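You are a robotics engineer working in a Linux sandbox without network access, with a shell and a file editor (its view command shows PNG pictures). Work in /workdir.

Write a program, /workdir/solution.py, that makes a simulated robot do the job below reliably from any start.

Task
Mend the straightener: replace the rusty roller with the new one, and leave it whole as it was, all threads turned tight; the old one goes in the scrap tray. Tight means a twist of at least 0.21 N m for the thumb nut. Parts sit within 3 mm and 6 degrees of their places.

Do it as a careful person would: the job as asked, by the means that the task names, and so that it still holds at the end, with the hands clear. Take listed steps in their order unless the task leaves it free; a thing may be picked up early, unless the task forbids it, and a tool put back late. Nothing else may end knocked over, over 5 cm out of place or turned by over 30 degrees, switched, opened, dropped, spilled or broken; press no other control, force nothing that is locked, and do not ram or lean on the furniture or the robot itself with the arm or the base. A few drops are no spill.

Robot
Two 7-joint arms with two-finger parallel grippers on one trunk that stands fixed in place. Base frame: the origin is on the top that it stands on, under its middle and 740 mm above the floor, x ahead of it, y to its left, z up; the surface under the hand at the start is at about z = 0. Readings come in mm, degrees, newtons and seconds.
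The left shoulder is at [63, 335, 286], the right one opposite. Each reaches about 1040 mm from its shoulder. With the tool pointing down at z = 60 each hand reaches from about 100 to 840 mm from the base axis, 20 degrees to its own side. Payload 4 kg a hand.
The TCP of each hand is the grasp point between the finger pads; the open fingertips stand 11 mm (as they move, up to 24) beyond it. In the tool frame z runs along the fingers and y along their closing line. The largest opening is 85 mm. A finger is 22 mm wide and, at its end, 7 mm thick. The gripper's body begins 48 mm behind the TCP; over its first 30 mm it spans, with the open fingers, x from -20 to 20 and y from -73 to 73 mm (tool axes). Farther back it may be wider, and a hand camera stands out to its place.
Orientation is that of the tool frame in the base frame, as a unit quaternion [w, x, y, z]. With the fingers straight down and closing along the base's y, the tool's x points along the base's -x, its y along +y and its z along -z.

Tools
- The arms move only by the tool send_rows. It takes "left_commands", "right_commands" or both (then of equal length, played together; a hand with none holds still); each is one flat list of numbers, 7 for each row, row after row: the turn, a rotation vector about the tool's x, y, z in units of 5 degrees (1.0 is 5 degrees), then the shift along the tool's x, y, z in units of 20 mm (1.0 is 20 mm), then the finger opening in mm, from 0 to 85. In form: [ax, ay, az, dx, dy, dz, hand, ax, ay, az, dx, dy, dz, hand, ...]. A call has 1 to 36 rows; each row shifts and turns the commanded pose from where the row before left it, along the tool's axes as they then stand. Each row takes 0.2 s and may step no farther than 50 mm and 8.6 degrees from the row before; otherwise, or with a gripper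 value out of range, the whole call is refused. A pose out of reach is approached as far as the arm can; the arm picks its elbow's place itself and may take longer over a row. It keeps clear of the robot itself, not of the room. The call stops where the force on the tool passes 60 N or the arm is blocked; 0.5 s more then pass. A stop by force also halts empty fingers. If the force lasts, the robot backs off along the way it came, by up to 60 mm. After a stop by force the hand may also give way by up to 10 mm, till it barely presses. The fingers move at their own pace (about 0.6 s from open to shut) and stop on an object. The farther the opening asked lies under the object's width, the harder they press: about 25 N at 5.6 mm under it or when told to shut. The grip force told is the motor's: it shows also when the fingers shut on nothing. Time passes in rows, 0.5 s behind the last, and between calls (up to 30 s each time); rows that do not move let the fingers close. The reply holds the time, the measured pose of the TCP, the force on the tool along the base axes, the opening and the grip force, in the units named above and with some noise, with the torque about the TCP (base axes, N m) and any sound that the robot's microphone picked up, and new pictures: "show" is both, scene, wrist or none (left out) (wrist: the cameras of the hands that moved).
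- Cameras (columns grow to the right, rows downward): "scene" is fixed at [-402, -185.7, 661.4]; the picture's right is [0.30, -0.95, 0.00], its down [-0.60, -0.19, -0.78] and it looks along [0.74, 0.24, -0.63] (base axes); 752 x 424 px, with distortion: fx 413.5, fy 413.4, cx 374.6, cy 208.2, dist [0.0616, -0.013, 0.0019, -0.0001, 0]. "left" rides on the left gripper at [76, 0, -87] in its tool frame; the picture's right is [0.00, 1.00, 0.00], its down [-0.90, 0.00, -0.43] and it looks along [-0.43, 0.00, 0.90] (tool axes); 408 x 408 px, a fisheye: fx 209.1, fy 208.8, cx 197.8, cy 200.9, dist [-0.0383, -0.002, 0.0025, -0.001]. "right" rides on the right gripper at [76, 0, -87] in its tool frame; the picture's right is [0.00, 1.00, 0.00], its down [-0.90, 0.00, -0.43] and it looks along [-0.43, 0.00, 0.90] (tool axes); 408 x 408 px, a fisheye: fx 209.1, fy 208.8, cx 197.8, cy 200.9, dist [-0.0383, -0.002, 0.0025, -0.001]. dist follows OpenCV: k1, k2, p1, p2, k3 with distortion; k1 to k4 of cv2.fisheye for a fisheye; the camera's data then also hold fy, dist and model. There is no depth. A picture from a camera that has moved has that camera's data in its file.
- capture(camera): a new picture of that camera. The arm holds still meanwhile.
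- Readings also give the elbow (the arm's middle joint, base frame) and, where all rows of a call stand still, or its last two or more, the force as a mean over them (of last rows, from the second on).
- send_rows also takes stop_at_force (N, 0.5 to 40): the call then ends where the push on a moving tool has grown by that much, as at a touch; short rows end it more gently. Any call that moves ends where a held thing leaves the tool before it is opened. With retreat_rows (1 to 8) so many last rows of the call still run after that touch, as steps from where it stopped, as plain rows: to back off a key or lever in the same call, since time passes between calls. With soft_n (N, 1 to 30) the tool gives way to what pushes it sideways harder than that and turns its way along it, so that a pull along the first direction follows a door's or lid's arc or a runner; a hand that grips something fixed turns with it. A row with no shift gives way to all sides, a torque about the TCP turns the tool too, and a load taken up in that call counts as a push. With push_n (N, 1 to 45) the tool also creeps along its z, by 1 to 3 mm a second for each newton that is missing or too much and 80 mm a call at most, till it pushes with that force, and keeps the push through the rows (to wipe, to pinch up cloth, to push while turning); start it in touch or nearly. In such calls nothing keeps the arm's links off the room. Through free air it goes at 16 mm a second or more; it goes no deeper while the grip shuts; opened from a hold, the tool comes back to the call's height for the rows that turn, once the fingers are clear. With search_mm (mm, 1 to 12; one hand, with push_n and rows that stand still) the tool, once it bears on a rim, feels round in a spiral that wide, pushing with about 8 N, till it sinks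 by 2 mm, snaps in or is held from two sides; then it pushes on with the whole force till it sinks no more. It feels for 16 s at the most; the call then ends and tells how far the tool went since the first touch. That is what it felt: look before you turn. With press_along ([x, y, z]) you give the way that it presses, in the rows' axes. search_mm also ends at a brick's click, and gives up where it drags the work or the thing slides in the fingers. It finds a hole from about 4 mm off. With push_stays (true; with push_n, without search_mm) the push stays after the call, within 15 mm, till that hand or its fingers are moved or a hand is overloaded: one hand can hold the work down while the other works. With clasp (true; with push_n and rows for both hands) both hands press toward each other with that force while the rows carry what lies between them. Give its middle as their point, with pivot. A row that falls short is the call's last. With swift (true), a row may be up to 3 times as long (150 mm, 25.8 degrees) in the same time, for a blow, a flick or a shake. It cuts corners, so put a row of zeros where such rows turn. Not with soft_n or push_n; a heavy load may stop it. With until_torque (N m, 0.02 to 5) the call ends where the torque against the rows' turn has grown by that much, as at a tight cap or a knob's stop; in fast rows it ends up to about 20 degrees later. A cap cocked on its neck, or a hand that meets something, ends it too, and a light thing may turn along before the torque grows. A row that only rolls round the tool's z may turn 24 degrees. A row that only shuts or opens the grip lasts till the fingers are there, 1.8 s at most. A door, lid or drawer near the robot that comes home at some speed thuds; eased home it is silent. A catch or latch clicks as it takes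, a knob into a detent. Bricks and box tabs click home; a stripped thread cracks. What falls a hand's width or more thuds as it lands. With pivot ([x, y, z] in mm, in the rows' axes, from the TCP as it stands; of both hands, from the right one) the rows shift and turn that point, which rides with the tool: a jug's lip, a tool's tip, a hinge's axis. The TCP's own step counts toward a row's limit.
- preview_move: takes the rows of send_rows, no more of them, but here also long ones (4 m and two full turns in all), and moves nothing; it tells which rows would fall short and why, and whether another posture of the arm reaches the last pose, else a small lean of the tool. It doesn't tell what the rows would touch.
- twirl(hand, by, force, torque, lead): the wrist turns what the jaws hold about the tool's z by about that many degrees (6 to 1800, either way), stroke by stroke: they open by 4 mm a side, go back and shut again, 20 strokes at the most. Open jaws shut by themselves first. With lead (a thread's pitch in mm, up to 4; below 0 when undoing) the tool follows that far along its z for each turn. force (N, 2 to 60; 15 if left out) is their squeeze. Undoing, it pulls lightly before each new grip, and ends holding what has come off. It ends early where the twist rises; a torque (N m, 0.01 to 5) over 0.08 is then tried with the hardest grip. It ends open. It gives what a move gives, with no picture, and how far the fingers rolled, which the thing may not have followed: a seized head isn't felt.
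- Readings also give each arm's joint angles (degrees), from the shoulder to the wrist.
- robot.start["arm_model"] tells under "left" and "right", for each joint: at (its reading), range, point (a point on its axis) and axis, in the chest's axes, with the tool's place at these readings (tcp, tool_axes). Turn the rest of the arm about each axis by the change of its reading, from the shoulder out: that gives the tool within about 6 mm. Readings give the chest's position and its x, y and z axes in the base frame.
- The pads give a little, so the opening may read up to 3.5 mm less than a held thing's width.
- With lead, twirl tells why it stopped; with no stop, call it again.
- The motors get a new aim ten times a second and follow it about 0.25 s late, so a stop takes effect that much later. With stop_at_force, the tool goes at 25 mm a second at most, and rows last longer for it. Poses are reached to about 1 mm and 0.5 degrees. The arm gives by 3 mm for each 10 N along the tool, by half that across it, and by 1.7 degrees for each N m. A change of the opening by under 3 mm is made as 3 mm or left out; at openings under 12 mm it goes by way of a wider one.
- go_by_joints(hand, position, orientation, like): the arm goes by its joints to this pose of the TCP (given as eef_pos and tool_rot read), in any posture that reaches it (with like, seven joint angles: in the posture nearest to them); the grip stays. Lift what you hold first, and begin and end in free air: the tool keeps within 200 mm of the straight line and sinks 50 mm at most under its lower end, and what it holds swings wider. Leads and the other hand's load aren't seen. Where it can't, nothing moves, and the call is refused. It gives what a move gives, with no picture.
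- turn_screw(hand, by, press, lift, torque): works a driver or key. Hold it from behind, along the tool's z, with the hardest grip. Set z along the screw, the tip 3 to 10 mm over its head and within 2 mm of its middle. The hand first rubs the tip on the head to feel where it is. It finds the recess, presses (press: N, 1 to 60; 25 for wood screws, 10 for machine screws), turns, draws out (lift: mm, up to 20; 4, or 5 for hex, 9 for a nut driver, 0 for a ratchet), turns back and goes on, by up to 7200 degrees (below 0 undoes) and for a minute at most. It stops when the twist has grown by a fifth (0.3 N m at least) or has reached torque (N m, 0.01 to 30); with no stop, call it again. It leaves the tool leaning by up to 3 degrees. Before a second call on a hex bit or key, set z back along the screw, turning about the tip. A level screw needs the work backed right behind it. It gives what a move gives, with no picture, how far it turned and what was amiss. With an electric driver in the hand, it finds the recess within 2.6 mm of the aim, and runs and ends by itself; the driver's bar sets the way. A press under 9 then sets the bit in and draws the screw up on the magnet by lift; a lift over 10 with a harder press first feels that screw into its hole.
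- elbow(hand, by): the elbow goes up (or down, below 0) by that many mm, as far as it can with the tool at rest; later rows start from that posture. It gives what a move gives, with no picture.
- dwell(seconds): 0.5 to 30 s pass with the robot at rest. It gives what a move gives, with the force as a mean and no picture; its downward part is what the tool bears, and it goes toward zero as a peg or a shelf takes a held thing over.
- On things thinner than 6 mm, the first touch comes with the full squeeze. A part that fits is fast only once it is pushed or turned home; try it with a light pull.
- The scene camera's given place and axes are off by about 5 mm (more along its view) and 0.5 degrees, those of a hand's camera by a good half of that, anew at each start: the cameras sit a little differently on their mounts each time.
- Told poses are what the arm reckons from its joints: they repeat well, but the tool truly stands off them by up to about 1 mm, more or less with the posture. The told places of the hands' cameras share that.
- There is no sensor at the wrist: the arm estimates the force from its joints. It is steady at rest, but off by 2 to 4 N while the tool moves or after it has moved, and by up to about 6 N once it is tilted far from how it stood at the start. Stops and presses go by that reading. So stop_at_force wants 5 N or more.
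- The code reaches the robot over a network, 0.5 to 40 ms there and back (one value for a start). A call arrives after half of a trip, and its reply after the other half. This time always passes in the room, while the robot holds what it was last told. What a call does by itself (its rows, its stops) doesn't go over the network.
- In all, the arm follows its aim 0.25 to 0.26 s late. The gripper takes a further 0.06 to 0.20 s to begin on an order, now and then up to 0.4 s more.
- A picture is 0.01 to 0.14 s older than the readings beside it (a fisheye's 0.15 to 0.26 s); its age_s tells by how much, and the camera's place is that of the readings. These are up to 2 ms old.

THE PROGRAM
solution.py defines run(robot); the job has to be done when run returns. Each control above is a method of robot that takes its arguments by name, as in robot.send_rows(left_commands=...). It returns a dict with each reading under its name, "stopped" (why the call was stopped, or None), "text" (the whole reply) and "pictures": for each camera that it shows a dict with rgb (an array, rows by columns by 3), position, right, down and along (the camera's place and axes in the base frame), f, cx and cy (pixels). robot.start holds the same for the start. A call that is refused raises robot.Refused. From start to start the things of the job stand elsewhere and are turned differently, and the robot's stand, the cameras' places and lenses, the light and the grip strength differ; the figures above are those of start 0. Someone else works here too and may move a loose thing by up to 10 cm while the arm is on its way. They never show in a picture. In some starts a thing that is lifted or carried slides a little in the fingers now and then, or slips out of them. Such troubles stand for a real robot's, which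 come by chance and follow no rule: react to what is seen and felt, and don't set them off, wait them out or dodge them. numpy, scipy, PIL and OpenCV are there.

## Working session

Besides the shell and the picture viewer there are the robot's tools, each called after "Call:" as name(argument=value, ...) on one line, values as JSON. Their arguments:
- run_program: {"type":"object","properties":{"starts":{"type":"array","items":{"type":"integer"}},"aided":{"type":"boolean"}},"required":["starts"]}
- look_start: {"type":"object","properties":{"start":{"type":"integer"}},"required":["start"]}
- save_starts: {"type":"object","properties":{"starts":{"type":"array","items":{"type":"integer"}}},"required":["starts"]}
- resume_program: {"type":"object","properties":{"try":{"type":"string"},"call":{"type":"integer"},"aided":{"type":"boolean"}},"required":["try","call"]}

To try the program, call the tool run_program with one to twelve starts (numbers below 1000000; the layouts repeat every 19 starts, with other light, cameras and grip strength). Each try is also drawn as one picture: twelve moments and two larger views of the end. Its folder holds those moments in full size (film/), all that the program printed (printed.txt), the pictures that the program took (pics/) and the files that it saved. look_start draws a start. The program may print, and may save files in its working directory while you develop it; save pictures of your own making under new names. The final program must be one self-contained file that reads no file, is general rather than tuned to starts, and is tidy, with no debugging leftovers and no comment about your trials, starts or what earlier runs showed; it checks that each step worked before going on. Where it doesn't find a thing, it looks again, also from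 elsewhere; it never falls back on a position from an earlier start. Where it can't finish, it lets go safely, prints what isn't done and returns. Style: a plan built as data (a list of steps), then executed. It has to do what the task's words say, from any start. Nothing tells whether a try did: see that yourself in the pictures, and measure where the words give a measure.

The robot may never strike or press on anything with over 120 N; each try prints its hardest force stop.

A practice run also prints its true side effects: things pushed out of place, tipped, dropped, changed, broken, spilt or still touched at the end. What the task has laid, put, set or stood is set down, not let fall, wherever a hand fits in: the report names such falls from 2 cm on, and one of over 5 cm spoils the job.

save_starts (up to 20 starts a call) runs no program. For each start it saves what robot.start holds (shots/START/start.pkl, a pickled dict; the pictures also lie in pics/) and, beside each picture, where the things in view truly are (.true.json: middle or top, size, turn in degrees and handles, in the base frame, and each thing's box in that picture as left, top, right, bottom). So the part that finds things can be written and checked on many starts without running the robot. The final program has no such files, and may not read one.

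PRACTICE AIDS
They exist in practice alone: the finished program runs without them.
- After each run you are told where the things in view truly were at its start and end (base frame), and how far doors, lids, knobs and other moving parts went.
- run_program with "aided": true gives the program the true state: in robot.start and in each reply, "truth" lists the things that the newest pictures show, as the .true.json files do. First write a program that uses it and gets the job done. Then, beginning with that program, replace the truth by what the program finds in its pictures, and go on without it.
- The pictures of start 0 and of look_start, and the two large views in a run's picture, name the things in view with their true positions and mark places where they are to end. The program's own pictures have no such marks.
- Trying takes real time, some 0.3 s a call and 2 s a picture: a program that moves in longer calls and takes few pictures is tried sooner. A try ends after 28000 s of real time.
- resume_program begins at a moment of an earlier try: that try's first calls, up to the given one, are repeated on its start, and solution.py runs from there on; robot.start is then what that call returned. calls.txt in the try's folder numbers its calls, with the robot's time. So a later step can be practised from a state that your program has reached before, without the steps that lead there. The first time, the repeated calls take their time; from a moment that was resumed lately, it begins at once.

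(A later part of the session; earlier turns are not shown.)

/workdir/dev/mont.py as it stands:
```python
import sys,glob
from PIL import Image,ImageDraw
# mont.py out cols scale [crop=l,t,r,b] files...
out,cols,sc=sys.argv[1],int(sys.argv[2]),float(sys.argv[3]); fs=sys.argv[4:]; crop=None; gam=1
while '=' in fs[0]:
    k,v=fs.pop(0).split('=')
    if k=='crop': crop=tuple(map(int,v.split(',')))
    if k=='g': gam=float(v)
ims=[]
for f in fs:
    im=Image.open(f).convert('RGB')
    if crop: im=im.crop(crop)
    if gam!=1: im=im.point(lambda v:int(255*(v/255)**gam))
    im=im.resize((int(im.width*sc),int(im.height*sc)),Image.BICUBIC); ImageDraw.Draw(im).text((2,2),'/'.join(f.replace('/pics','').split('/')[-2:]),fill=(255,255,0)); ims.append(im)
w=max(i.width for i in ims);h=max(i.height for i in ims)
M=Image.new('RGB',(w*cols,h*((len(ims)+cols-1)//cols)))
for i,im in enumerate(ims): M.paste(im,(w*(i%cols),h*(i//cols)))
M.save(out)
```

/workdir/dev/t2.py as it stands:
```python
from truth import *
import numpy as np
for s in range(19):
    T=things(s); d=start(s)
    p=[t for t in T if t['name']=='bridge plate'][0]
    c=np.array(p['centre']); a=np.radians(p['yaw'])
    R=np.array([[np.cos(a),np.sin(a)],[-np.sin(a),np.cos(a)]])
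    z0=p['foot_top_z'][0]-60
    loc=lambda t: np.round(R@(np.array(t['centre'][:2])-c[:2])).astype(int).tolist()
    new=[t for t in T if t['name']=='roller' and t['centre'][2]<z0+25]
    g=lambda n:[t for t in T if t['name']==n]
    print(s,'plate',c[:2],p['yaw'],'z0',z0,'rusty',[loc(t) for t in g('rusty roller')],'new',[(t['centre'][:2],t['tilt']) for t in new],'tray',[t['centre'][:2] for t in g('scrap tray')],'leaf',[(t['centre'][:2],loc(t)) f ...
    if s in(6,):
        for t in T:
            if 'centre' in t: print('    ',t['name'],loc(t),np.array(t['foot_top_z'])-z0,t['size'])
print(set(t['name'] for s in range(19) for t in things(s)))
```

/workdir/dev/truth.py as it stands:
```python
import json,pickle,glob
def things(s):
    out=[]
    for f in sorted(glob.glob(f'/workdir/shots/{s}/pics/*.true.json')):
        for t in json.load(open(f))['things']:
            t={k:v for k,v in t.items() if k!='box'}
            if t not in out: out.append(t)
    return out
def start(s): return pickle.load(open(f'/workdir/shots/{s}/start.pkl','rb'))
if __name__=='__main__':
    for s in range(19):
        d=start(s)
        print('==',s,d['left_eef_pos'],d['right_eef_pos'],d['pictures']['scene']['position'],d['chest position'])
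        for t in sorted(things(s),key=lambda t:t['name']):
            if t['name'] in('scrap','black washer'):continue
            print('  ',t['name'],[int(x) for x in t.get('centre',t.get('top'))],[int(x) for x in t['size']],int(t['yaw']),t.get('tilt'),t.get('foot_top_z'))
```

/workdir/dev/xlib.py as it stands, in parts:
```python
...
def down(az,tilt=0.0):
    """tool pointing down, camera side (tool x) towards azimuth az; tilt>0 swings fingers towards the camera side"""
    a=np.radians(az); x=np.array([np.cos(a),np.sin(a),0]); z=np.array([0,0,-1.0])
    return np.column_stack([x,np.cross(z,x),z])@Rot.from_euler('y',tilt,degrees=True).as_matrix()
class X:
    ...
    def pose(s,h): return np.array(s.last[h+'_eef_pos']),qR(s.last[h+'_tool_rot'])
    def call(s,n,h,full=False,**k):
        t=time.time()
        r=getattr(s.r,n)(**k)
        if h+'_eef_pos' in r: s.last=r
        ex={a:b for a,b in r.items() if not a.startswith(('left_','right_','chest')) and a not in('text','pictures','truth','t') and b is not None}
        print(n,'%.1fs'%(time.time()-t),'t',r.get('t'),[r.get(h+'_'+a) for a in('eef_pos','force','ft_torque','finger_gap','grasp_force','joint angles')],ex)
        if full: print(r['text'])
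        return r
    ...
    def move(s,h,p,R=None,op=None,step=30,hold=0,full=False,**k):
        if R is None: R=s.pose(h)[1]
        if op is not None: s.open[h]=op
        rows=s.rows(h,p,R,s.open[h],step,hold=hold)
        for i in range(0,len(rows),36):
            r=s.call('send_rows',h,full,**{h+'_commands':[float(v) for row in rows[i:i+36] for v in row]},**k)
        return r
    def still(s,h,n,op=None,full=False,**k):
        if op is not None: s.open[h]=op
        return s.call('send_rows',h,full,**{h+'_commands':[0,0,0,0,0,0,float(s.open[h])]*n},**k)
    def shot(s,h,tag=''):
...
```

```bash
cd /workdir/dev; sed -i 's/for s in range(19):$/for s in range(19,38):/' t2.py; python3 t2.py | cut -c1-220; tail -3 ../runs/003_start2/calls.txt
cat > cam.py <<'E'
import numpy as np
def project(P,X):
    X=np.asarray(X,float); d=(X-P['position'])@np.column_stack([P['right'],P['down'],P['along']]); k=P['dist']
    if P['model']=='fisheye':
        r=np.hypot(d[...,0],d[...,1])+1e-9; t=np.arctan2(r,d[...,2]); s=t*(1+k[0]*t**2+k[1]*t**4+k[2]*t**6+k[3]*t**8)/r
        x,y=d[...,0]*s,d[...,1]*s
    else:
        a,b=d[...,0]/d[...,2],d[...,1]/d[...,2]; q=a*a+b*b; s=1+k[0]*q+k[1]*q*q+k[4]*q**3
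        x=a*s+2*k[2]*a*b+k[3]*(q+2*a*a); y=b*s+k[2]*(q+2*b*b)+2*k[3]*a*b
    return np.stack([P['cx']+P['f']*x,P['cy']+P['fy']*y],-1)
E
cat > mast.py <<'E'
from truth import *; from cam import *; import cv2
tiles=[]
def circ(c,r): a=np.linspace(0,6.283,40); return np.array(c)+r*np.c_[np.cos(a),np.sin(a),0*a]
L=[circ((0,0,0),55),circ((0,0,55),52),np.array([[62,25,112],[62,-25,112],[-90,-25,112],[-90,25,112],[62,25,112]]),np.array([[0,0,112],[-170,0,700]]),circ((60,-330,0),48),circ((60,330,0),48),circ((60,-330,150),48),circ((60,330,150),48)]
for s in (0,1,2,3,6,9,13,16):
    P=start(s)['pictures']['scene']; im=cv2.resize((255*(P['rgb']/255.)**.6).astype(np.uint8),None,fx=2,fy=2,interpolation=cv2.INTER_CUBIC)
    for l in L: cv2.polylines(im,[np.int32(project(P,l)*2+.5)],False,(255,0,0),1)
    c=(project(P,[0,0,120])*2).astype(int); im=cv2.copyMakeBorder(im,400,400,400,400,0)
    tiles.append(im[c[1]+400-400:c[1]+400+200,c[0]+200:c[0]+600])
cv2.imwrite('v.png',np.vstack([np.hstack(tiles[:4]),np.hstack(tiles[4:])])[...,::-1])
E
python3 mast.py
```

```text
19 plate [203. -74.] -120.0 z0 0.0 rusty [[-37, -21]] new [([4.0, -164.0], 0)] tray [[364.0, 188.0]] leaf [([447.0, -196.0], [-16, 272])] nutz [72.0, 75.0]
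20 plate [455. 132.] -165.0 z0 -8.0 rusty [[-37, -22]] new [([240.0, 251.0], 0)] tray [] leaf [([452.0, -134.0], [72, 256])] nutz [72.0, 73.0]
21 plate [ 314. -118.] -87.0 z0 -6.0 rusty [[-37, -22]] new [([355.0, -301.0], 0)] tray [[311.0, 226.0]] leaf [([615.0, -184.0], [82, 297])] nutz [73.0, 75.0]
22 plate [ 217. -182.] -98.0 z0 -4.0 rusty [[-37, -22]] new [([116.0, -260.0], 0)] tray [] leaf [([519.0, -313.0], [88, 317])] nutz [75.0, 74.0]
23 plate [234.  66.] -103.0 z0 -10.0 rusty [[-37, -22]] new [([98.0, -1.0], 0)] tray [[367.0, 325.0]] leaf [([496.0, -35.0], [39, 278])] nutz [74.0, 73.0]
24 plate [484.  78.] -170.0 z0 -10.0 rusty [[-37, -23]] new [([249.0, -97.0], 0)] tray [] leaf [([485.0, -214.0], [50, 288])] nutz [74.0, 73.0]
25 plate [206.  13.] -104.0 z0 -10.0 rusty [[-38, -22]] new [([127.0, -218.0], 0)] tray [] leaf [([536.0, -33.0], [-35, 331])] nutz [73.0, 74.0]
26 plate [415. -16.] 176.0 z0 -5.0 rusty [[-38, -22]] new [([282.0, 95.0], 0)] tray [] leaf [([387.0, -250.0], [12, 235])] nutz [75.0, 76.0]
27 plate [459. -12.] 177.0 z0 -6.0 rusty [[-37, -22]] new [([260.0, -54.0], 0)] tray [] leaf [([437.0, -347.0], [4, 336])] nutz [73.0, 74.0]
28 plate [269.  69.] -131.0 z0 -9.0 rusty [[-38, -22]] new [([75.0, -69.0], 0)] tray [[523.0, 135.0]] leaf [([443.0, -240.0], [119, 334])] nutz [74.0, 74.0]
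29 plate [ 315. -159.] -91.0 z0 -4.0 rusty [[-37, -23]] new [([148.0, -140.0], 0)] tray [[426.0, 212.0]] leaf [([611.0, -122.0], [-42, 295])] nutz [73.0, 75.0]
30 plate [245. 104.] -105.0 z0 -8.0 rusty [[-36, -22]] new [([111.0, 18.0], 0)] tray [[353.0, 371.0]] leaf [([506.0, 9.0], [24, 277])] nutz [73.0, 75.0]
31 plate [224.  -6.] -75.0 z0 -6.0 rusty [[-38, -21]] new [([99.0, -215.0], 0)] tray [[255.0, 354.0]] leaf [([481.0, 52.0], [10, 263])] nutz [73.0, 73.0]
32 plate [ 166. -144.] -101.0 z0 -7.0 rusty [[-38, -22]] new [([246.0, -214.0], 0)] tray [[328.0, 166.0]] leaf [([434.0, -276.0], [78, 288])] nutz [74.0, 73.0]
33 plate [337. 117.] -142.0 z0 -10.0 rusty [[-37, -22]] new [([197.0, -63.0], 0)] tray [[580.0, 290.0]] leaf [([550.0, -42.0], [-70, 256])] nutz [75.0, 73.0]
34 plate [335. 201.] -143.0 z0 -6.0 rusty [[-38, -22]] new [([103.0, 92.0], 0)] tray [[612.0, 426.0]] leaf [([476.0, 38.0], [-15, 215])] nutz [73.0, 75.0]
35 plate [225. -39.] -39.0 z0 -3.0 rusty [[-37, -22]] new [([104.0, -119.0], 0)] tray [] leaf [([424.0, 106.0], [63, 238])] nutz [74.0, 72.0]
36 plate [393.  89.] -168.0 z0 -1.0 rusty [[-37, -22]] new [([387.0, 204.0], 0)] tray [[673.0, 170.0]] leaf [([402.0, -151.0], [41, 237])] nutz [72.0, 74.0]
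37 plate [ 293. -133.] -89.0 z0 -4.0 rusty [[-37, -21]] new [([227.0, -353.0], 0)] tray [[442.0, 201.0]] leaf [([591.0, -204.0], [76, 297])] nutz [73.0, 75.0]
{'scrap tray', 'bronze collar', 'rusty roller', 'roller', 'leaflet', 'thumb nut', 'bridge plate', 'scrap', 'black washer'}
45 241.3 s send_rows
46 241.4 s capture
47 241.4 s capture
```

View /workdir/dev/v.png

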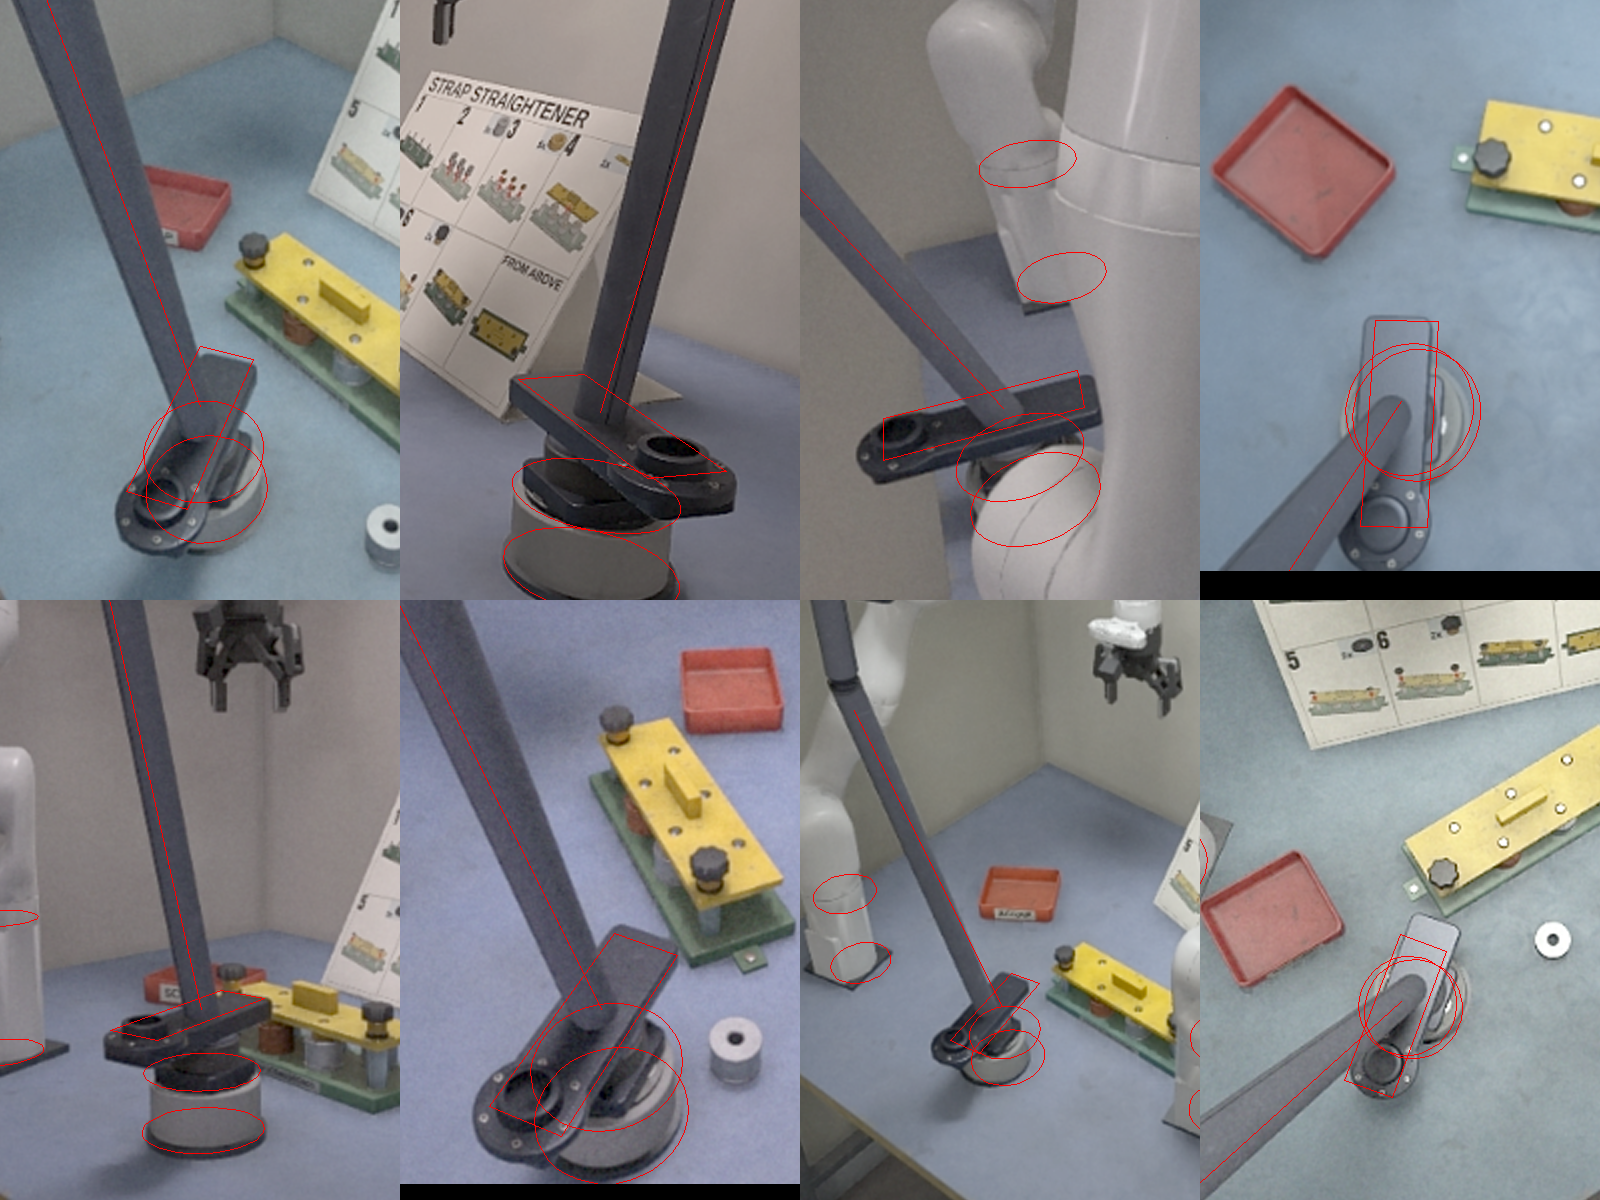

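```bash
cd /workdir; python3 - <<'E'
s=open('dev/xlib.py').read()
s=s.replace("and b is not None}","and b is not None and 'allow a turn' not in a and not a.startswith('stopped in')}")
s+='''    def fine(s,h,p,R=None,n=3,**k):
        if R is None: R=s.pose(h)[1]
        s.move(h,p,R,**k)
        for i in range(n):
            q,Q=s.pose(h); e=np.degrees(Rot.from_matrix(R@Q.T).as_rotvec()); print('   err',np.round(q-p,2),np.round(e,2))
            if np.abs(q-p).max()<0.3: break
            s.move(h,p,R)
'''
open('dev/xlib.py','w').write(s)
E
cat > dev/e3.py <<'E'
def run(robot):
    x=X(robot); h='right'
    c=np.array([313.9,-117.9,-5.4]); yaw=-87.2
    a=np.radians(yaw); F=np.array([[np.cos(a),-np.sin(a),0],[np.sin(a),np.cos(a),0],[0,0,1]])
    W=lambda *p:c+F@np.array(p,float)
    R=down(yaw+45)
    x.fine(h,W(-112,-22,110),R,op=36)
    x.fine(h,W(-112,-22,92.5),R,op=36)
    x.still(h,1,op=18); x.shot(h,'washer grip')
    x.move(h,W(-112,-22,125),step=6); x.shot(h,'washer held')
    x.move(h,W(-50,-110,125)); x.move(h,W(-50,-110,35)); x.shot(h,'washer held')
    x.fine(h,W(-50,-110,24.7),step=4); x.still(h,1,op=40)
    x.move(h,W(-50,-110,60),op=70); x.shot(h,'washer')
    x.move(h,W(-50,-110,140))
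    R=down(20)
    q=Rot.from_matrix(R).as_quat()
    x.call('go_by_joints',h,True,hand=h,position=list(W(112,-22,140)),orientation=[q[3],*q[:3]],like=[20,10,0,130,0,40,0])
    x.shot(h,'nut')
    x.fine(h,W(112,-22,140),R,op=46)
    x.fine(h,W(112,-22,106),R,op=46); x.shot(h,'nut')
    def roll(by,op,dz=0,**k):
        n=int(np.ceil(abs(by)/(23.9 if dz==0 else 8.5))); x.open[h]=op
        return x.call('send_rows',h,right_commands=[0,0,by/n/5,0,0,dz/n/20,op]*n,**k)
    roll(135,46)
    for i in range(9):
        x.still(h,1,op=26)
        roll(-135,26); roll(-135,26)
        p,_=x.pose(h)
        x.call('send_rows',h,right_commands=[0,0,0,0,0,-2.5/20,26]+[0,0,0,0,0,0,26]*2)
        if x.last['right_force'][2]>-3.5: break
        x.call('send_rows',h,right_commands=[0,0,0,0,0,1.5/20,26])
        x.still(h,1,op=44)
        roll(270,44)
    x.shot(h,'nut')
E
cat dev/xlib.py dev/e3.py > solution.py
```

```text
(no output)
```

Call:
resume_program(try="003_start2", call=47, aided=true)

```text
start 2: the program ran to its end; ended at 284 s after 37 calls; force stops 0; side effects: st nut1 is still touched; picture: runs/005_start2/film.png
truly, at the start (base frame, mm): roller middle [332.0, -43.0, 30.0], turned -87.0 degrees; roller middle [336.0, -117.0, 30.0], turned -87.0 degrees; roller middle [339.0, -191.0, 30.0], turned -87.0 degrees; roller middle [355.0, -301.0, 10.0], turned 136.0 degrees; roller middle [293.0, -156.0, 30.0], turned -87.0 degrees; bridge plate middle [314.0, -118.0, 71.0], turned -87.0 degrees; black washer middle [286.0, -7.0, 65.0], turned -87.0 degrees; black washer middle [297.0, -231.0, 65.0], turned -87.0 degrees; thumb nut middle [286.0, -7.0, 81.0], turned -87.0 degrees; thumb nut middle [297.0, -231.0, 83.0], turned 127.0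 degrees; rusty roller middle [290.0, -82.0, 30.0], turned -87.0 degrees; scrap top [311.0, 226.0, -1.0], turned -85.0 degrees; leaflet middle [615.0, -184.0, 127.0], turned -77.0 degrees; scrap tray middle [311.0, 226.0, 12.0], turned -85.0 degrees
truly, at the end (base frame, mm): roller middle [332.0, -43.0, 30.0], turned -87.0 degrees; roller middle [336.0, -117.0, 30.0], turned -87.0 degrees; roller middle [339.0, -191.0, 30.0], turned -87.0 degrees; roller middle [355.0, -301.0, 10.0], turned 136.0 degrees; roller middle [293.0, -156.0, 30.0], turned -87.0 degrees; bridge plate middle [314.0, -118.0, 71.0], turned -87.0 degrees; black washer middle [287.0, -7.0, 65.0], turned -87.0 degrees; black washer middle [297.0, -231.0, 65.0], turned -87.0 degrees; thumb nut middle [199.0, -10.0, 8.0], turned -25.0 degrees; thumb nut middle [297.0, -231.0, 84.0], turned 37.0 degrees; rusty roller middle [290.0, -82.0, 30.0], turned -87.0 degrees; scrap top [311.0, 226.0, -1.0], turned -85.0 degrees; leaflet middle [615.0, -184.0, 127.0], turned -77.0 degrees; scrap tray middle [311.0, 226.0, 12.0], turned -85.0 degrees
6]] {}
go_by_joints 4.1s t 269.6 [[297.3, -231.0, 134.6], [0.5, 0.1, -0.2], [-0.15, 0.13, -0.06], 70.0, 0.0, [16.9, 10.4, -6.4, 134.0, 2.3, 35.7, -5.2]] {}
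t: 269.6
left_eef_pos: [455.9, 62.0, 376.6]
left_tool_rot: [0.0, 0.0, 1.0, 0.001]
left_force: [2.2, 1.8, 1.3]
left_ft_torque: [-0.43, 0.33, 0.04]
left_finger_gap: 85.2
left_grasp_force: 0.0
left_joint angles: [26.1, 23.8, -13.4, 64.2, 5.5, 92.6, 141.7]
left_elbow: [214.0, 261.0, 671.0]
right_eef_pos: [297.3, -231.0, 134.6]
right_tool_rot: [0.002, 0.985, 0.173, 0.0]
right_force: [0.5, 0.1, -0.2]
right_ft_torque: [-0.15, 0.13, -0.06]
right_finger_gap: 70.0
right_grasp_force: 0.0
right_joint angles: [16.9, 10.4, -6.4, 134.0, 2.3, 35.7, -5.2]
right_elbow: [133.8, -313.0, 700.0]
chest position: [0.3, 0.1, 285.9]
chest axes: [[1.0, 0.0, 0.0], [0.0, 1.0, 0.0], [0.0, 0.0, 1.0]]
send_rows 0.6s t 270.8 [[297.4, -231.0, 134.7], [0.4, 0.4, -0.1], [-0.14, 0.11, -0.1], 46.0, 0.0, [16.4, 10.2, -6.5, 134.3, 1.7, 35.2, -4.3]] {}
   err [ 0.   -0.16  0.1 ] [-0.27  0.19  0.08]
send_rows 0.4s t 271.8 [[297.4, -230.8, 100.0], [1.1, -0.9, 1.7], [0.1, 0.15, -0.04], 46.0, 0.3, [17.4, 16.4, -5.8, 136.7, 3.2, 27.5, -5.9]] {}
   err [ 0.    0.04 -0.6 ] [-0.01 -0.58 -0.04]
send_rows 0.4s t 272.5 [[297.3, -230.7, 101.4], [0.6, -1.3, 0.6], [0.07, 0.05, -0.07], 46.0, 0.2, [17.8, 15.7, -5.6, 137.5, 3.6, 26.4, -6.5]] {}
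   err [-0.1   0.14  0.8 ] [-0.19  0.43  0.08]
send_rows 0.3s t 273.2 [[297.6, -230.1, 99.8], [1.1, -0.7, 0.8], [0.03, 0.01, 0.03], 46.0, 0.3, [18.7, 16.3, -5.2, 137.1, 4.3, 26.8, -7.5]] {}
   err [ 0.2   0.74 -0.8 ] [ 0.32  0.17 -0.04]
send_rows 0.4s t 273.9 [[297.3, -231.0, 100.9], [0.4, -0.1, -0.2], [0.01, -0.05, 0.02], 46.0, 0.3, [17.8, 16.2, -5.6, 136.8, 3.6, 27.5, -6.4]] {}
send_rows 1.2s t 276.4 [[297.5, -231.2, 101.1], [-0.1, -0.7, 0.1], [0.08, -0.22, -0.03], 46.0, 0.1, [71.3, 25.1, 64.6, 138.6, -39.6, 37.0, -90.5]] {}
send_rows 1.2s t 278.1 [[297.3, -231.2, 101.1], [-0.5, -0.3, -0.1], [-0.01, -0.22, -0.03], 32.8, 51.9, [71.2, 25.0, 64.5, 138.6, -39.4, 37.0, -90.2]] {}
send_rows 1.7s t 280.2 [[297.8, -230.4, 101.5], [-0.4, 0.3, -0.2], [0.11, -0.05, -0.12], 32.8, 52.3, [-6.8, 19.9, -36.3, 136.2, 24.4, 29.7, -28.7]] {}
send_rows 1.8s t 282.5 [[296.9, -230.5, 101.7], [-1.9, -0.7, -0.2], [0.68, 0.4, -0.02], 32.8, 52.7, [-31.2, 43.6, -80.6, 135.7, 58.0, 53.2, 65.5]] {}
send_rows 0.9s t 283.6 [[296.9, -230.6, 101.7], [-3.2, 3.8, -2.7], [0.03, 0.02, -0.01], 32.8, 52.1, [-31.5, 43.8, -80.7, 135.7, 57.9, 53.2, 66.1]] {}
```

```bash
cd /workdir; cut -c1-300 runs/004_start2/printed.txt | grep -v '^left_\|^chest\|^right_' | head -90
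```

```text
cut: runs/004_start2/printed.txt: No such file or directory
```

```bash
cd /workdir; cut -c1-300 runs/005_start2/printed.txt | grep -v '^left_\|^chest\|^right_' | head -32; P=runs/005_start2/pics; python3 dev/mont.py dev/v.png 4 2 g=0.7 crop=100,130,300,330 $P/*right.png
```

```text
send_rows 4.0s t 244.4 [[285.1, -6.8, 100.3], [0.8, -3.4, -0.1], [0.44, 0.23, -0.11], 36.0, 0.2, [17.3, 94.5, -118.2, 112.6, 83.4, 117.1, 175.1]] {'right hand out of reach, approached as far as the arm can': 'row 9 (row 9: joint 6, 7 at its end (1 is at the shoulder); short by 2.0 mm and 5.0 degrees
   err [-1.36  0.31 -4.3 ] [-0.66 -0.11 12.47]
send_rows 0.4s t 245.1 [[284.8, -7.6, 100.5], [1.3, -3.4, 0.2], [0.46, 0.33, -0.07], 36.0, 0.1, [17.2, 94.5, -118.2, 112.8, 83.3, 117.0, 175.4]] {'right hand out of reach, approached as far as the arm can': 'row 1 (row 1: joint 6, 7 at its end (1 is at the shoulder); short by 3.0 mm and 6.0 degrees)
   err [-1.66 -0.49 -4.1 ] [-0.7  -0.22 11.96]
send_rows 0.4s t 245.8 [[283.8, -7.3, 101.5], [1.7, -3.8, 0.3], [0.54, 0.41, -0.15], 36.0, 0.0, [17.3, 94.3, -118.2, 112.7, 83.1, 117.0, 175.3]] {'right hand out of reach, approached as far as the arm can': 'row 1 (row 1: joint 6, 7 at its end (1 is at the shoulder); short by 2.0 mm and 6.0 degrees)
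   err [-2.66 -0.19 -3.1 ] [-0.7  -0.22 11.96]
send_rows 0.4s t 246.5 [[282.7, -7.8, 101.5], [1.6, -3.2, 0.3], [0.51, 0.3, -0.17], 36.0, 0.1, [17.6, 94.1, -117.9, 113.0, 83.1, 117.1, 175.2]] {'right hand out of reach, approached as far as the arm can': 'row 1 (row 1: joint 6, 7 at its end (1 is at the shoulder); short by 3.0 mm and 6.0 degrees)'
send_rows 0.4s t 247.3 [[282.7, -7.8, 101.5], [1.6, -3.2, 0.2], [0.51, 0.31, -0.17], 36.0, 0.0, [17.6, 94.1, -117.9, 113.0, 83.1, 117.1, 175.2]] {'right hand out of reach, approached as far as the arm can': 'row 1 (row 1: joint 6, 7 at its end (1 is at the shoulder); short by 7.0 mm and 5.0 degrees)
   err [-3.76 -0.69 14.4 ] [-0.49  0.31 11.54]
send_rows 0.4s t 248.0 [[281.5, -8.3, 100.3], [1.3, -3.0, 0.3], [0.48, 0.32, -0.16], 36.0, 0.0, [17.6, 94.2, -117.8, 113.3, 83.1, 117.0, 175.4]] {'right hand out of reach, approached as far as the arm can': 'row 1 (row 1: joint 6, 7 at its end (1 is at the shoulder); short by 7.0 mm and 6.0 degrees)
   err [-4.96 -1.19 13.2 ] [-0.49  0.31 11.03]
send_rows 0.4s t 248.7 [[280.3, -7.8, 100.2], [1.5, -3.4, -0.2], [0.52, 0.35, -0.14], 36.0, 0.1, [17.8, 94.2, -117.8, 113.3, 83.1, 117.0, 175.3]] {'right hand out of reach, approached as far as the arm can': 'row 1 (row 1: joint 6, 7 at its end (1 is at the shoulder); short by 7.0 mm and 5.0 degrees
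   err [-6.16 -0.69 13.1 ] [-0.54  0.21 10.88]
send_rows 0.4s t 249.4 [[280.1, -8.8, 100.2], [1.0, -3.2, 0.1], [0.47, 0.2, -0.14], 36.0, 0.0, [17.7, 94.2, -117.8, 113.5, 83.0, 117.0, 175.6]] {'right hand out of reach, approached as far as the arm can': 'row 1 (row 1: joint 6, 7 at its end (1 is at the shoulder); short by 7.0 mm and 5.0 degrees)'
send_rows 0.5s t 250.5 [[280.2, -8.6, 99.8], [1.0, -3.2, 0.2], [0.47, 0.22, -0.11], 18.0, 0.1, [17.7, 94.2, -117.8, 113.5, 83.0, 116.9, 175.7]] {}
send_rows 0.6s t 251.9 [[282.3, -7.5, 114.6], [0.1, -2.6, -0.5], [0.27, -0.04, -0.25], 18.0, 0.2, [17.9, 92.1, -118.4, 112.3, 81.5, 117.2, 175.3]] {'right hand out of reach, approached as far as the arm can': 'row 4 (row 4: joint 6, 7 at its end (1 is at the shoulder); short by 6.0 mm and 0.0 degree
send_rows 0.6s t 253.2 [[202.4, -74.3, 119.2], [2.3, -0.5, 1.7], [0.0, 0.39, -0.12], 18.0, 0.1, [15.4, 80.1, -113.0, 129.5, 68.6, 101.2, 157.9]] {}
send_rows 0.5s t 254.4 [[200.2, -72.8, 29.3], [-0.2, -0.6, 0.3], [0.11, -0.16, -0.11], 18.0, 0.1, [16.2, 91.4, -101.6, 134.3, 83.6, 99.5, 156.1]] {}
send_rows 0.5s t 255.5 [[202.3, -73.7, 19.8], [-0.2, -0.1, 0.4], [-0.01, -0.06, -0.03], 18.0, 0.1, [15.6, 92.5, -100.2, 134.6, 85.5, 99.3, 156.5]] {}
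   err [ 0.71 -0.37  0.5 ] [0.05 0.1  0.15]
send_rows 0.4s t 256.2 [[201.4, -73.2, 19.6], [-0.2, -0.2, 0.4], [0.03, -0.01, -0.02], 18.0, 0.1, [15.9, 92.4, -100.2, 134.7, 85.5, 99.2, 156.3]] {}
   err [-0.19  0.13  0.3 ] [-0.05  0.15  0.  ]
send_rows 0.3s t 257.0 [[201.5, -73.4, 18.9], [-0.2, -0.5, 0.8], [0.07, -0.04, 0.01], 18.0, 0.2, [15.8, 92.5, -100.0, 134.7, 85.7, 99.2, 156.3]] {}
   err [-0.09 -0.07 -0.4 ] [0.05 0.1  0.15]
send_rows 0.3s t 257.7 [[201.5, -73.3, 18.9], [-0.5, -0.8, 0.4], [0.15, -0.09, -0.04], 18.0, 0.0, [15.3, 92.8, -100.3, 134.6, 85.6, 99.0, 157.4]] {}
send_rows 0.4s t 258.6 [[201.5, -73.4, 18.8], [-0.5, -1.0, 0.1], [0.19, -0.07, -0.05], 40.0, 0.0, [15.3, 92.8, -100.3, 134.6, 85.6, 99.0, 157.4]] {}
send_rows 0.4s t 259.5 [[201.5, -73.5, 55.5], [0.6, -1.2, -0.3], [0.1, 0.02, -0.14], 70.0, 0.1, [15.5, 88.2, -105.4, 133.4, 78.9, 99.7, 157.3]] {}
send_rows 0.5s t 260.7 [[201.2, -72.6, 134.9], [1.2, -0.5, -0.3], [0.03, 0.18, 0.02], 70.0, 0.1, [14.9, 78.6, -114.9, 127.9, 66.3, 101.5, 159.6]] {}
go_by_joints 4.1s t 269.6 [[297.3, -231.0, 134.6], [0.5, 0.1, -0.2], [-0.15, 0.13, -0.06], 70.0, 0.0, [16.9, 10.4, -6.4, 134.0, 2.3, 35.7, -5.2]] {}
t: 269.6
send_rows 0.6s t 270.8 [[297.4, -231.0, 134.7], [0.4, 0.4, -0.1], [-0.14, 0.11, -0.1], 46.0, 0.0, [16.4, 10.2, -6.5, 134.3, 1.7, 35.2, -4.3]] {}
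   err [ 0.   -0.16  0.1 ] [-0.27  0.19  0.08]
```

View /workdir/dev/v.png

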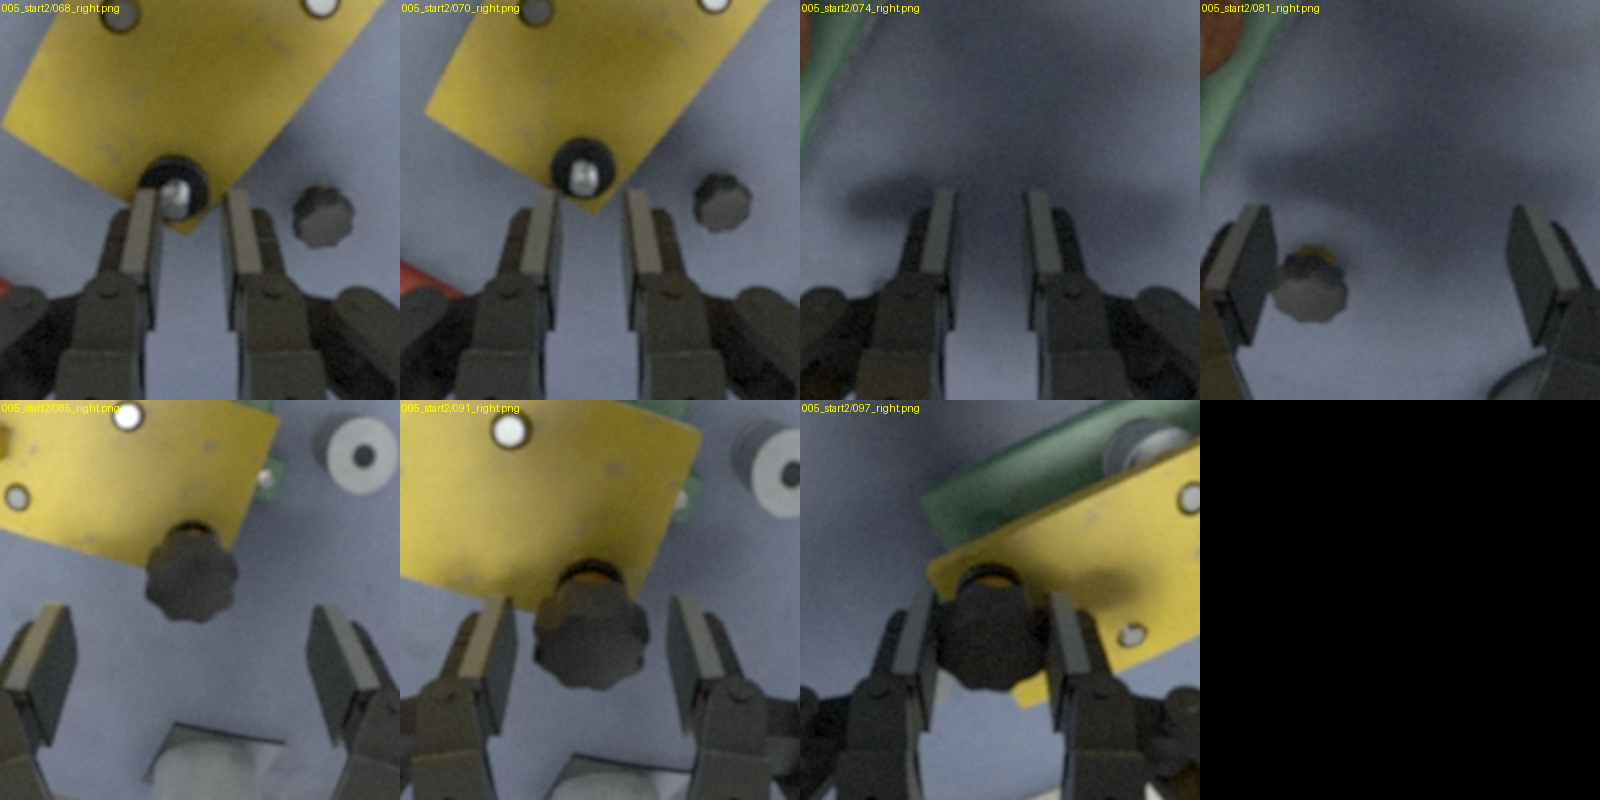

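```bash
cd /workdir; mkdir -p dev/src; cat > dev/kin0.py <<'E'
def spin(axis, degrees):
    x,y,z=axis; a=np.radians(degrees); K=np.array([[0,-z,y],[z,0,-x],[-y,x,0]])
    return np.eye(3)+np.sin(a)*K+(1-np.cos(a))*K@K
def wrap(a): return (a+180.0)%360.0-180.0
class Chain:
    def __init__(s,start,side):
        m=start['arm_model'][side]; A=np.array(start['chest axes']); o=np.array(start['chest position'])
        s.at=np.array(m['at']); s.range=np.array(m['range']); s.points=np.array(m['point'])@A+o
        s.axes=np.array(m['axis'])@A; s.axes/=np.linalg.norm(s.axes,axis=1)[:,None]
        s.tcp=np.array(m['tcp'])@A+o; s.R=Rot.from_matrix((np.array(m['tool_axes'])@A).T).as_matrix()
    def fk(s,q):
        R,t=np.eye(3),np.zeros(3); P=[];A=[]
        for p,a,d in zip(s.points,s.axes,q-s.at):
            P.append(R@p+t);A.append(R@a); S=spin(a,d); t=t+R@(p-S@p); R=R@S
        return np.array(P),np.array(A),R@s.tcp+t,R@s.R
    def ik(s,p,R,sw=0.):
        w=p-309*R[:,2]-s.points[0]
        q=np.array([np.degrees(np.arctan2(w[1],w[0]))*s.axes[0,2]+sw*.8,30,sw,100,0,50,0.])
        free=[0,1,3,4,5,6]
        _,A,_,Q=s.fk(q); q[6]=np.degrees(np.arctan2(np.cross(Q[:,0],R[:,0])@A[6],Q[:,0]@R[:,0]))
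        for i in range(40):
            P,A,t,Q=s.fk(q); e=np.r_[(p-t)/300,Rot.from_matrix(R@Q.T).as_rotvec()]
            if np.linalg.norm(e)<1e-3: return wrap(q)
            J=np.c_[np.cross(A,t-P)/300,A].T[:,free]
            d=np.linalg.solve(J.T@J+1e-3*np.eye(6),J.T@e); q[free]+=np.degrees(d*min(1,.5/np.abs(d).max()))
class Y(X):
    def __init__(s,robot,model=None):
        X.__init__(s,robot); s.aim={h:X.pose(s,h) for h in('left','right')}
        s.chain={h:Chain(model or robot.start,h) for h in s.aim}
    def rows(s,h,p,R,op,step=30,turn=8,hold=0):
        p0,R0=s.aim[h]; p=np.array(p,float)
        rv=Rot.from_matrix(R0.T@R).as_rotvec()
        n=max(1,int(np.ceil(max(np.linalg.norm(p-p0)/step,np.degrees(np.linalg.norm(rv))/turn))))
        out=[];Rc=R0
        for i in range(n):
            out.append([*np.degrees(rv/n)/5,*(Rc.T@(p-p0)/n/20),op]); Rc=Rc@Rot.from_rotvec(rv/n).as_matrix()
        return out+[[0]*6+[op]]*hold
    def err(s,h):
        q,Q=s.pose(h);p,R=s.aim[h]; print('      err',np.round(q-p,2),np.round(np.degrees(Rot.from_matrix(Q@R.T).as_rotvec()),2))
    def move(s,h,p,R=None,**k):
        if R is None: R=s.aim[h][1]
        r=X.move(s,h,p,R,**k); s.aim[h]=(np.array(p,float),R)
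        if r['stopped']: s.aim[h][0][2]=s.pose(h)[0][2]
        s.err(h); return r
    def go(s,h,p,R):
        p=np.array(p,float); q=Rot.from_matrix(R).as_quat(); like=s.chain[h].ik(p,R); print('like',np.round(like,1))
        s.call('go_by_joints',h,hand=h,position=list(p),orientation=[q[3],*q[:3]],like=list(like)); s.aim[h]=(p,R); s.err(h)
    def roll(s,h,by,rate=23.9,**k):
        n=int(np.ceil(abs(by)/rate)); r=s.call('send_rows',h,**{h+'_commands':[0,0,by/n/5,0,0,0,s.open[h]]*n},**k)
        if r['stopped']: by=np.degrees(Rot.from_matrix(s.aim[h][1].T@s.pose(h)[1]).as_rotvec()[2])
        s.aim[h]=(s.aim[h][0],s.aim[h][1]@spin([0,0,1],by)); s.err(h); return r
    def z(s,h,z,**k): return s.move(h,[*s.aim[h][0][:2],z],**k)
E
cat > dev/e4.py <<'E'
def run(robot):
    print('arm_model' in robot.start)
    x=Y(robot,None if 'arm_model' in robot.start else pickle.load(open('/workdir/shots/2/start.pkl','rb'))); h='right'
    c=np.array([313.9,-117.9,-5.4]); yaw=-87.2
    a=np.radians(yaw); F=np.array([[np.cos(a),-np.sin(a),0],[np.sin(a),np.cos(a),0],[0,0,1]])
    W=lambda *p:c+F@np.array(p,float)
    x.still(h,1,op=46); x.z(h,130); x.go(h,W(112,-22,135),down(20))
    x.move(h,W(112,-22,108),step=10)
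    for i in range(3): x.still(h,1); x.err(h)
    x.roll(h,95)
    for i in range(16):
        x.still(h,1,op=26); z=x.pose(h)[0][2]
        x.z(h,z+4); x.roll(h,-190)
        if x.pose(h)[0][2]>z+2.8: break
        x.z(h,z+0.7); x.still(h,1,op=44); x.roll(h,190)
    x.shot(h,'nut held'); x.z(h,135,step=10); x.shot(h,'nut held')
    x.go(h,W(60,90,135),down(20)); x.z(h,40); x.z(h,20,step=2,stop_at_force=6); x.still(h,1,op=50); x.z(h,60);x.shot(h,'nut'); x.z(h,130)
    for sx,to in ((112,(-10,90)),(-112,(-80,90))):
        x.go(h,W(sx,-22,125),down(20)); x.shot(h,'washer')
        x.move(h,W(sx,-22,92.5),op=36,step=8,hold=2); x.still(h,1,op=18); x.shot(h,'washer grip')
        x.z(h,118,step=6); x.shot(h,'washer held')
        x.move(h,W(*to,123)); x.z(h,30); x.z(h,15,step=2,stop_at_force=6); x.z(h,x.aim[h][0][2]+.5); x.still(h,1,op=40); x.z(h,50); x.shot(h,'washer'); x.z(h,130)
    x.go(h,W(0,0,135),down(yaw+180)); x.shot(h,'plate')
    x.move(h,W(0,0,96),op=40,step=10,hold=2); x.still(h,1,op=0); x.shot(h,'plate grip')
    x.move(h,W(0,0,110),step=3,hold=2); x.shot(h,'plate held')
    x.move(h,W(0,0,125),step=3,hold=2); x.shot(h,'plate held')
    x.move(h,W(0,0,140),step=5,hold=2); x.shot(h,'plate held'); x.shot('scene')
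E
cat dev/xlib.py dev/kin0.py dev/e4.py > solution.py; tail -1 runs/005_start2/calls.txt
```

```text
84 283.6 s capture
```

Call:
resume_program(try="005_start2", call=83, aided=true)

```text
start 2: the program ran to its end; ended at 418 s after 99 calls; force stops 0; side effects: st bridge is still touched; picture: runs/006_start2/film.png
truly, at the start (base frame, mm): roller middle [332.0, -43.0, 30.0], turned -87.0 degrees; roller middle [336.0, -117.0, 30.0], turned -87.0 degrees; roller middle [339.0, -191.0, 30.0], turned -87.0 degrees; roller middle [355.0, -301.0, 10.0], turned 136.0 degrees; roller middle [293.0, -156.0, 30.0], turned -87.0 degrees; bridge plate middle [314.0, -118.0, 71.0], turned -87.0 degrees; black washer middle [286.0, -7.0, 65.0], turned -87.0 degrees; black washer middle [297.0, -231.0, 65.0], turned -87.0 degrees; thumb nut middle [286.0, -7.0, 81.0], turned -87.0 degrees; thumb nut middle [297.0, -231.0, 83.0], turned 127.0 degrees; rusty roller middle [290.0, -82.0, 30.0], turned -87.0 degrees; scrap top [311.0, 226.0, -1.0], turned -85.0 degrees; leaflet middle [615.0, -184.0, 127.0], turned -77.0 degrees; scrap tray middle [311.0, 226.0, 12.0], turned -85.0 degrees
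truly, at the end (base frame, mm): roller middle [332.0, -43.0, 30.0], turned -87.0 degrees; bronze collar middle [332.0, -43.0, 49.0], turned -87.0 degrees; roller middle [336.0, -117.0, 30.0], turned -87.0 degrees; roller middle [339.0, -191.0, 30.0], turned -87.0 degrees; roller middle [355.0, -301.0, 10.0], turned 136.0 degrees; bronze collar middle [290.0, -82.0, 49.0], turned -87.0 degrees; roller middle [293.0, -156.0, 30.0], turned -87.0 degrees; bronze collar middle [293.0, -156.0, 49.0], turned -87.0 degrees; bridge plate middle [314.0, -118.0, 114.0], turned -87.0 degrees; black washer middle [400.0, -33.0, -3.0], turned -87.0 degrees; black washer middle [403.0, -103.0, -3.0], turned -114.0 degrees; thumb nut middle [199.0, -10.0, 8.0], turned -25.0 degrees; thumb nut middle [407.0, -173.0, 8.0], turned -145.0 degrees; rusty roller middle [290.0, -82.0, 30.0], turned -87.0 degrees; scrap top [311.0, 226.0, -1.0], turned -85.0 degrees; leaflet middle [615.0, -184.0, 127.0], turned -77.0 degrees
2 -0.5  -0.8 ] [0.   0.   0.04]
send_rows 1.0s t 398.6 [[400.4, -33.6, 30.0], [-0.7, -1.5, -1.1], [0.14, -0.16, -0.11], 23.2, 51.9, [40.4, 41.3, -0.7, 105.3, 1.0, 33.3, -21.8]] {}
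      err [ 0.52 -0.    0.  ] [ 0.02 -0.11  0.04]
send_rows 1.7s t 400.8 [[400.2, -33.7, 19.0], [-0.3, -1.6, -0.2], [0.17, 0.0, 0.01], 23.2, 52.5, [40.5, 42.6, -0.7, 105.5, 1.1, 31.8, -21.8]] {'stopped': "stopped in row 8 (right hand): the force on the tool changed by as much as was asked; the commanded pose now lies on the row's line, as far along as the tool got"}
      err [ 0.32 -0.1   0.  ] [ 0.02 -0.11  0.04]
send_rows 0.6s t 401.5 [[400.2, -33.6, 19.0], [-0.1, -1.5, -0.6], [0.19, 0.0, 0.02], 23.2, 52.1, [40.5, 42.6, -0.7, 105.5, 1.1, 31.8, -21.8]] {}
      err [ 0.32 -0.   -0.5 ] [ 0.02 -0.11  0.04]
send_rows 0.7s t 402.6 [[400.2, -33.6, 19.0], [-0.1, -1.2, -1.0], [0.17, -0.01, 0.02], 40.0, 0.1, [40.5, 42.6, -0.7, 105.5, 1.1, 31.8, -21.8]] {}
send_rows 0.5s t 403.6 [[399.8, -33.7, 50.2], [2.3, -0.9, -1.5], [0.13, 0.25, -0.13], 40.0, 0.3, [40.4, 38.9, -0.8, 104.8, 1.0, 36.1, -21.8]] {}
      err [-0.08 -0.1   0.2 ] [ 0.04 -0.23  0.04]
send_rows 0.6s t 404.7 [[399.9, -33.3, 129.8], [0.1, -0.4, -1.5], [0.02, 0.03, -0.07], 40.0, 0.1, [40.2, 30.8, -1.2, 100.7, 0.9, 48.4, -21.7]] {}
      err [ 0.02  0.3  -0.2 ] [ 0.02 -0.11  0.04]
like [ 39.7  18.6   0.  122.8   0.   38.6  53.1]
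go_by_joints 2.1s t 409.1 [[314.4, -118.2, 129.8], [1.1, 1.5, -0.5], [-0.2, 0.2, 0.0], 40.0, 0.1, [37.1, 18.7, -3.2, 122.6, 1.8, 38.7, 51.1]] {}
      err [ 0.5 -0.3  0.2] [-0.08 -0.08 -0.21]
send_rows 0.8s t 410.9 [[313.9, -118.3, 90.5], [0.2, 0.0, 1.0], [-0.05, -0.01, -0.09], 40.0, 0.1, [38.7, 24.0, -1.4, 125.4, 1.3, 30.7, 51.5]] {}
      err [ 0.  -0.4 -0.1] [-0.08 -0.08 -0.21]
send_rows 0.8s t 412.2 [[313.7, -118.4, 90.6], [0.1, -1.5, 9.0], [-0.14, 0.18, -0.14], 14.0, 89.8, [38.5, 23.9, -1.5, 125.4, 1.3, 30.8, 51.7]] {}
send_rows 1.4s t 414.2 [[313.8, -118.1, 104.5], [-0.7, -0.9, -5.7], [0.17, -0.08, -0.01], 14.0, 89.6, [38.3, 22.0, -1.7, 124.5, 1.3, 33.6, 51.7]] {}
      err [-0.1 -0.2 -0.1] [-0.16 -0.   -0.05]
send_rows 1.3s t 416.1 [[313.9, -118.2, 118.9], [-1.4, -0.5, -5.7], [-0.02, -0.24, -0.07], 14.0, 89.9, [38.1, 20.1, -2.0, 123.4, 1.2, 36.6, 51.8]] {}
      err [ 0.  -0.3 -0.7] [-0.08  0.08 -0.05]
send_rows 1.1s t 417.7 [[313.8, -117.8, 134.0], [-0.3, -0.3, -6.2], [-0.02, -0.03, -0.08], 14.0, 89.1, [38.0, 18.2, -2.2, 122.2, 1.1, 39.7, 51.8]] {}
      err [-0.1  0.1 -0.6] [-0.08  0.08 -0.05]
```

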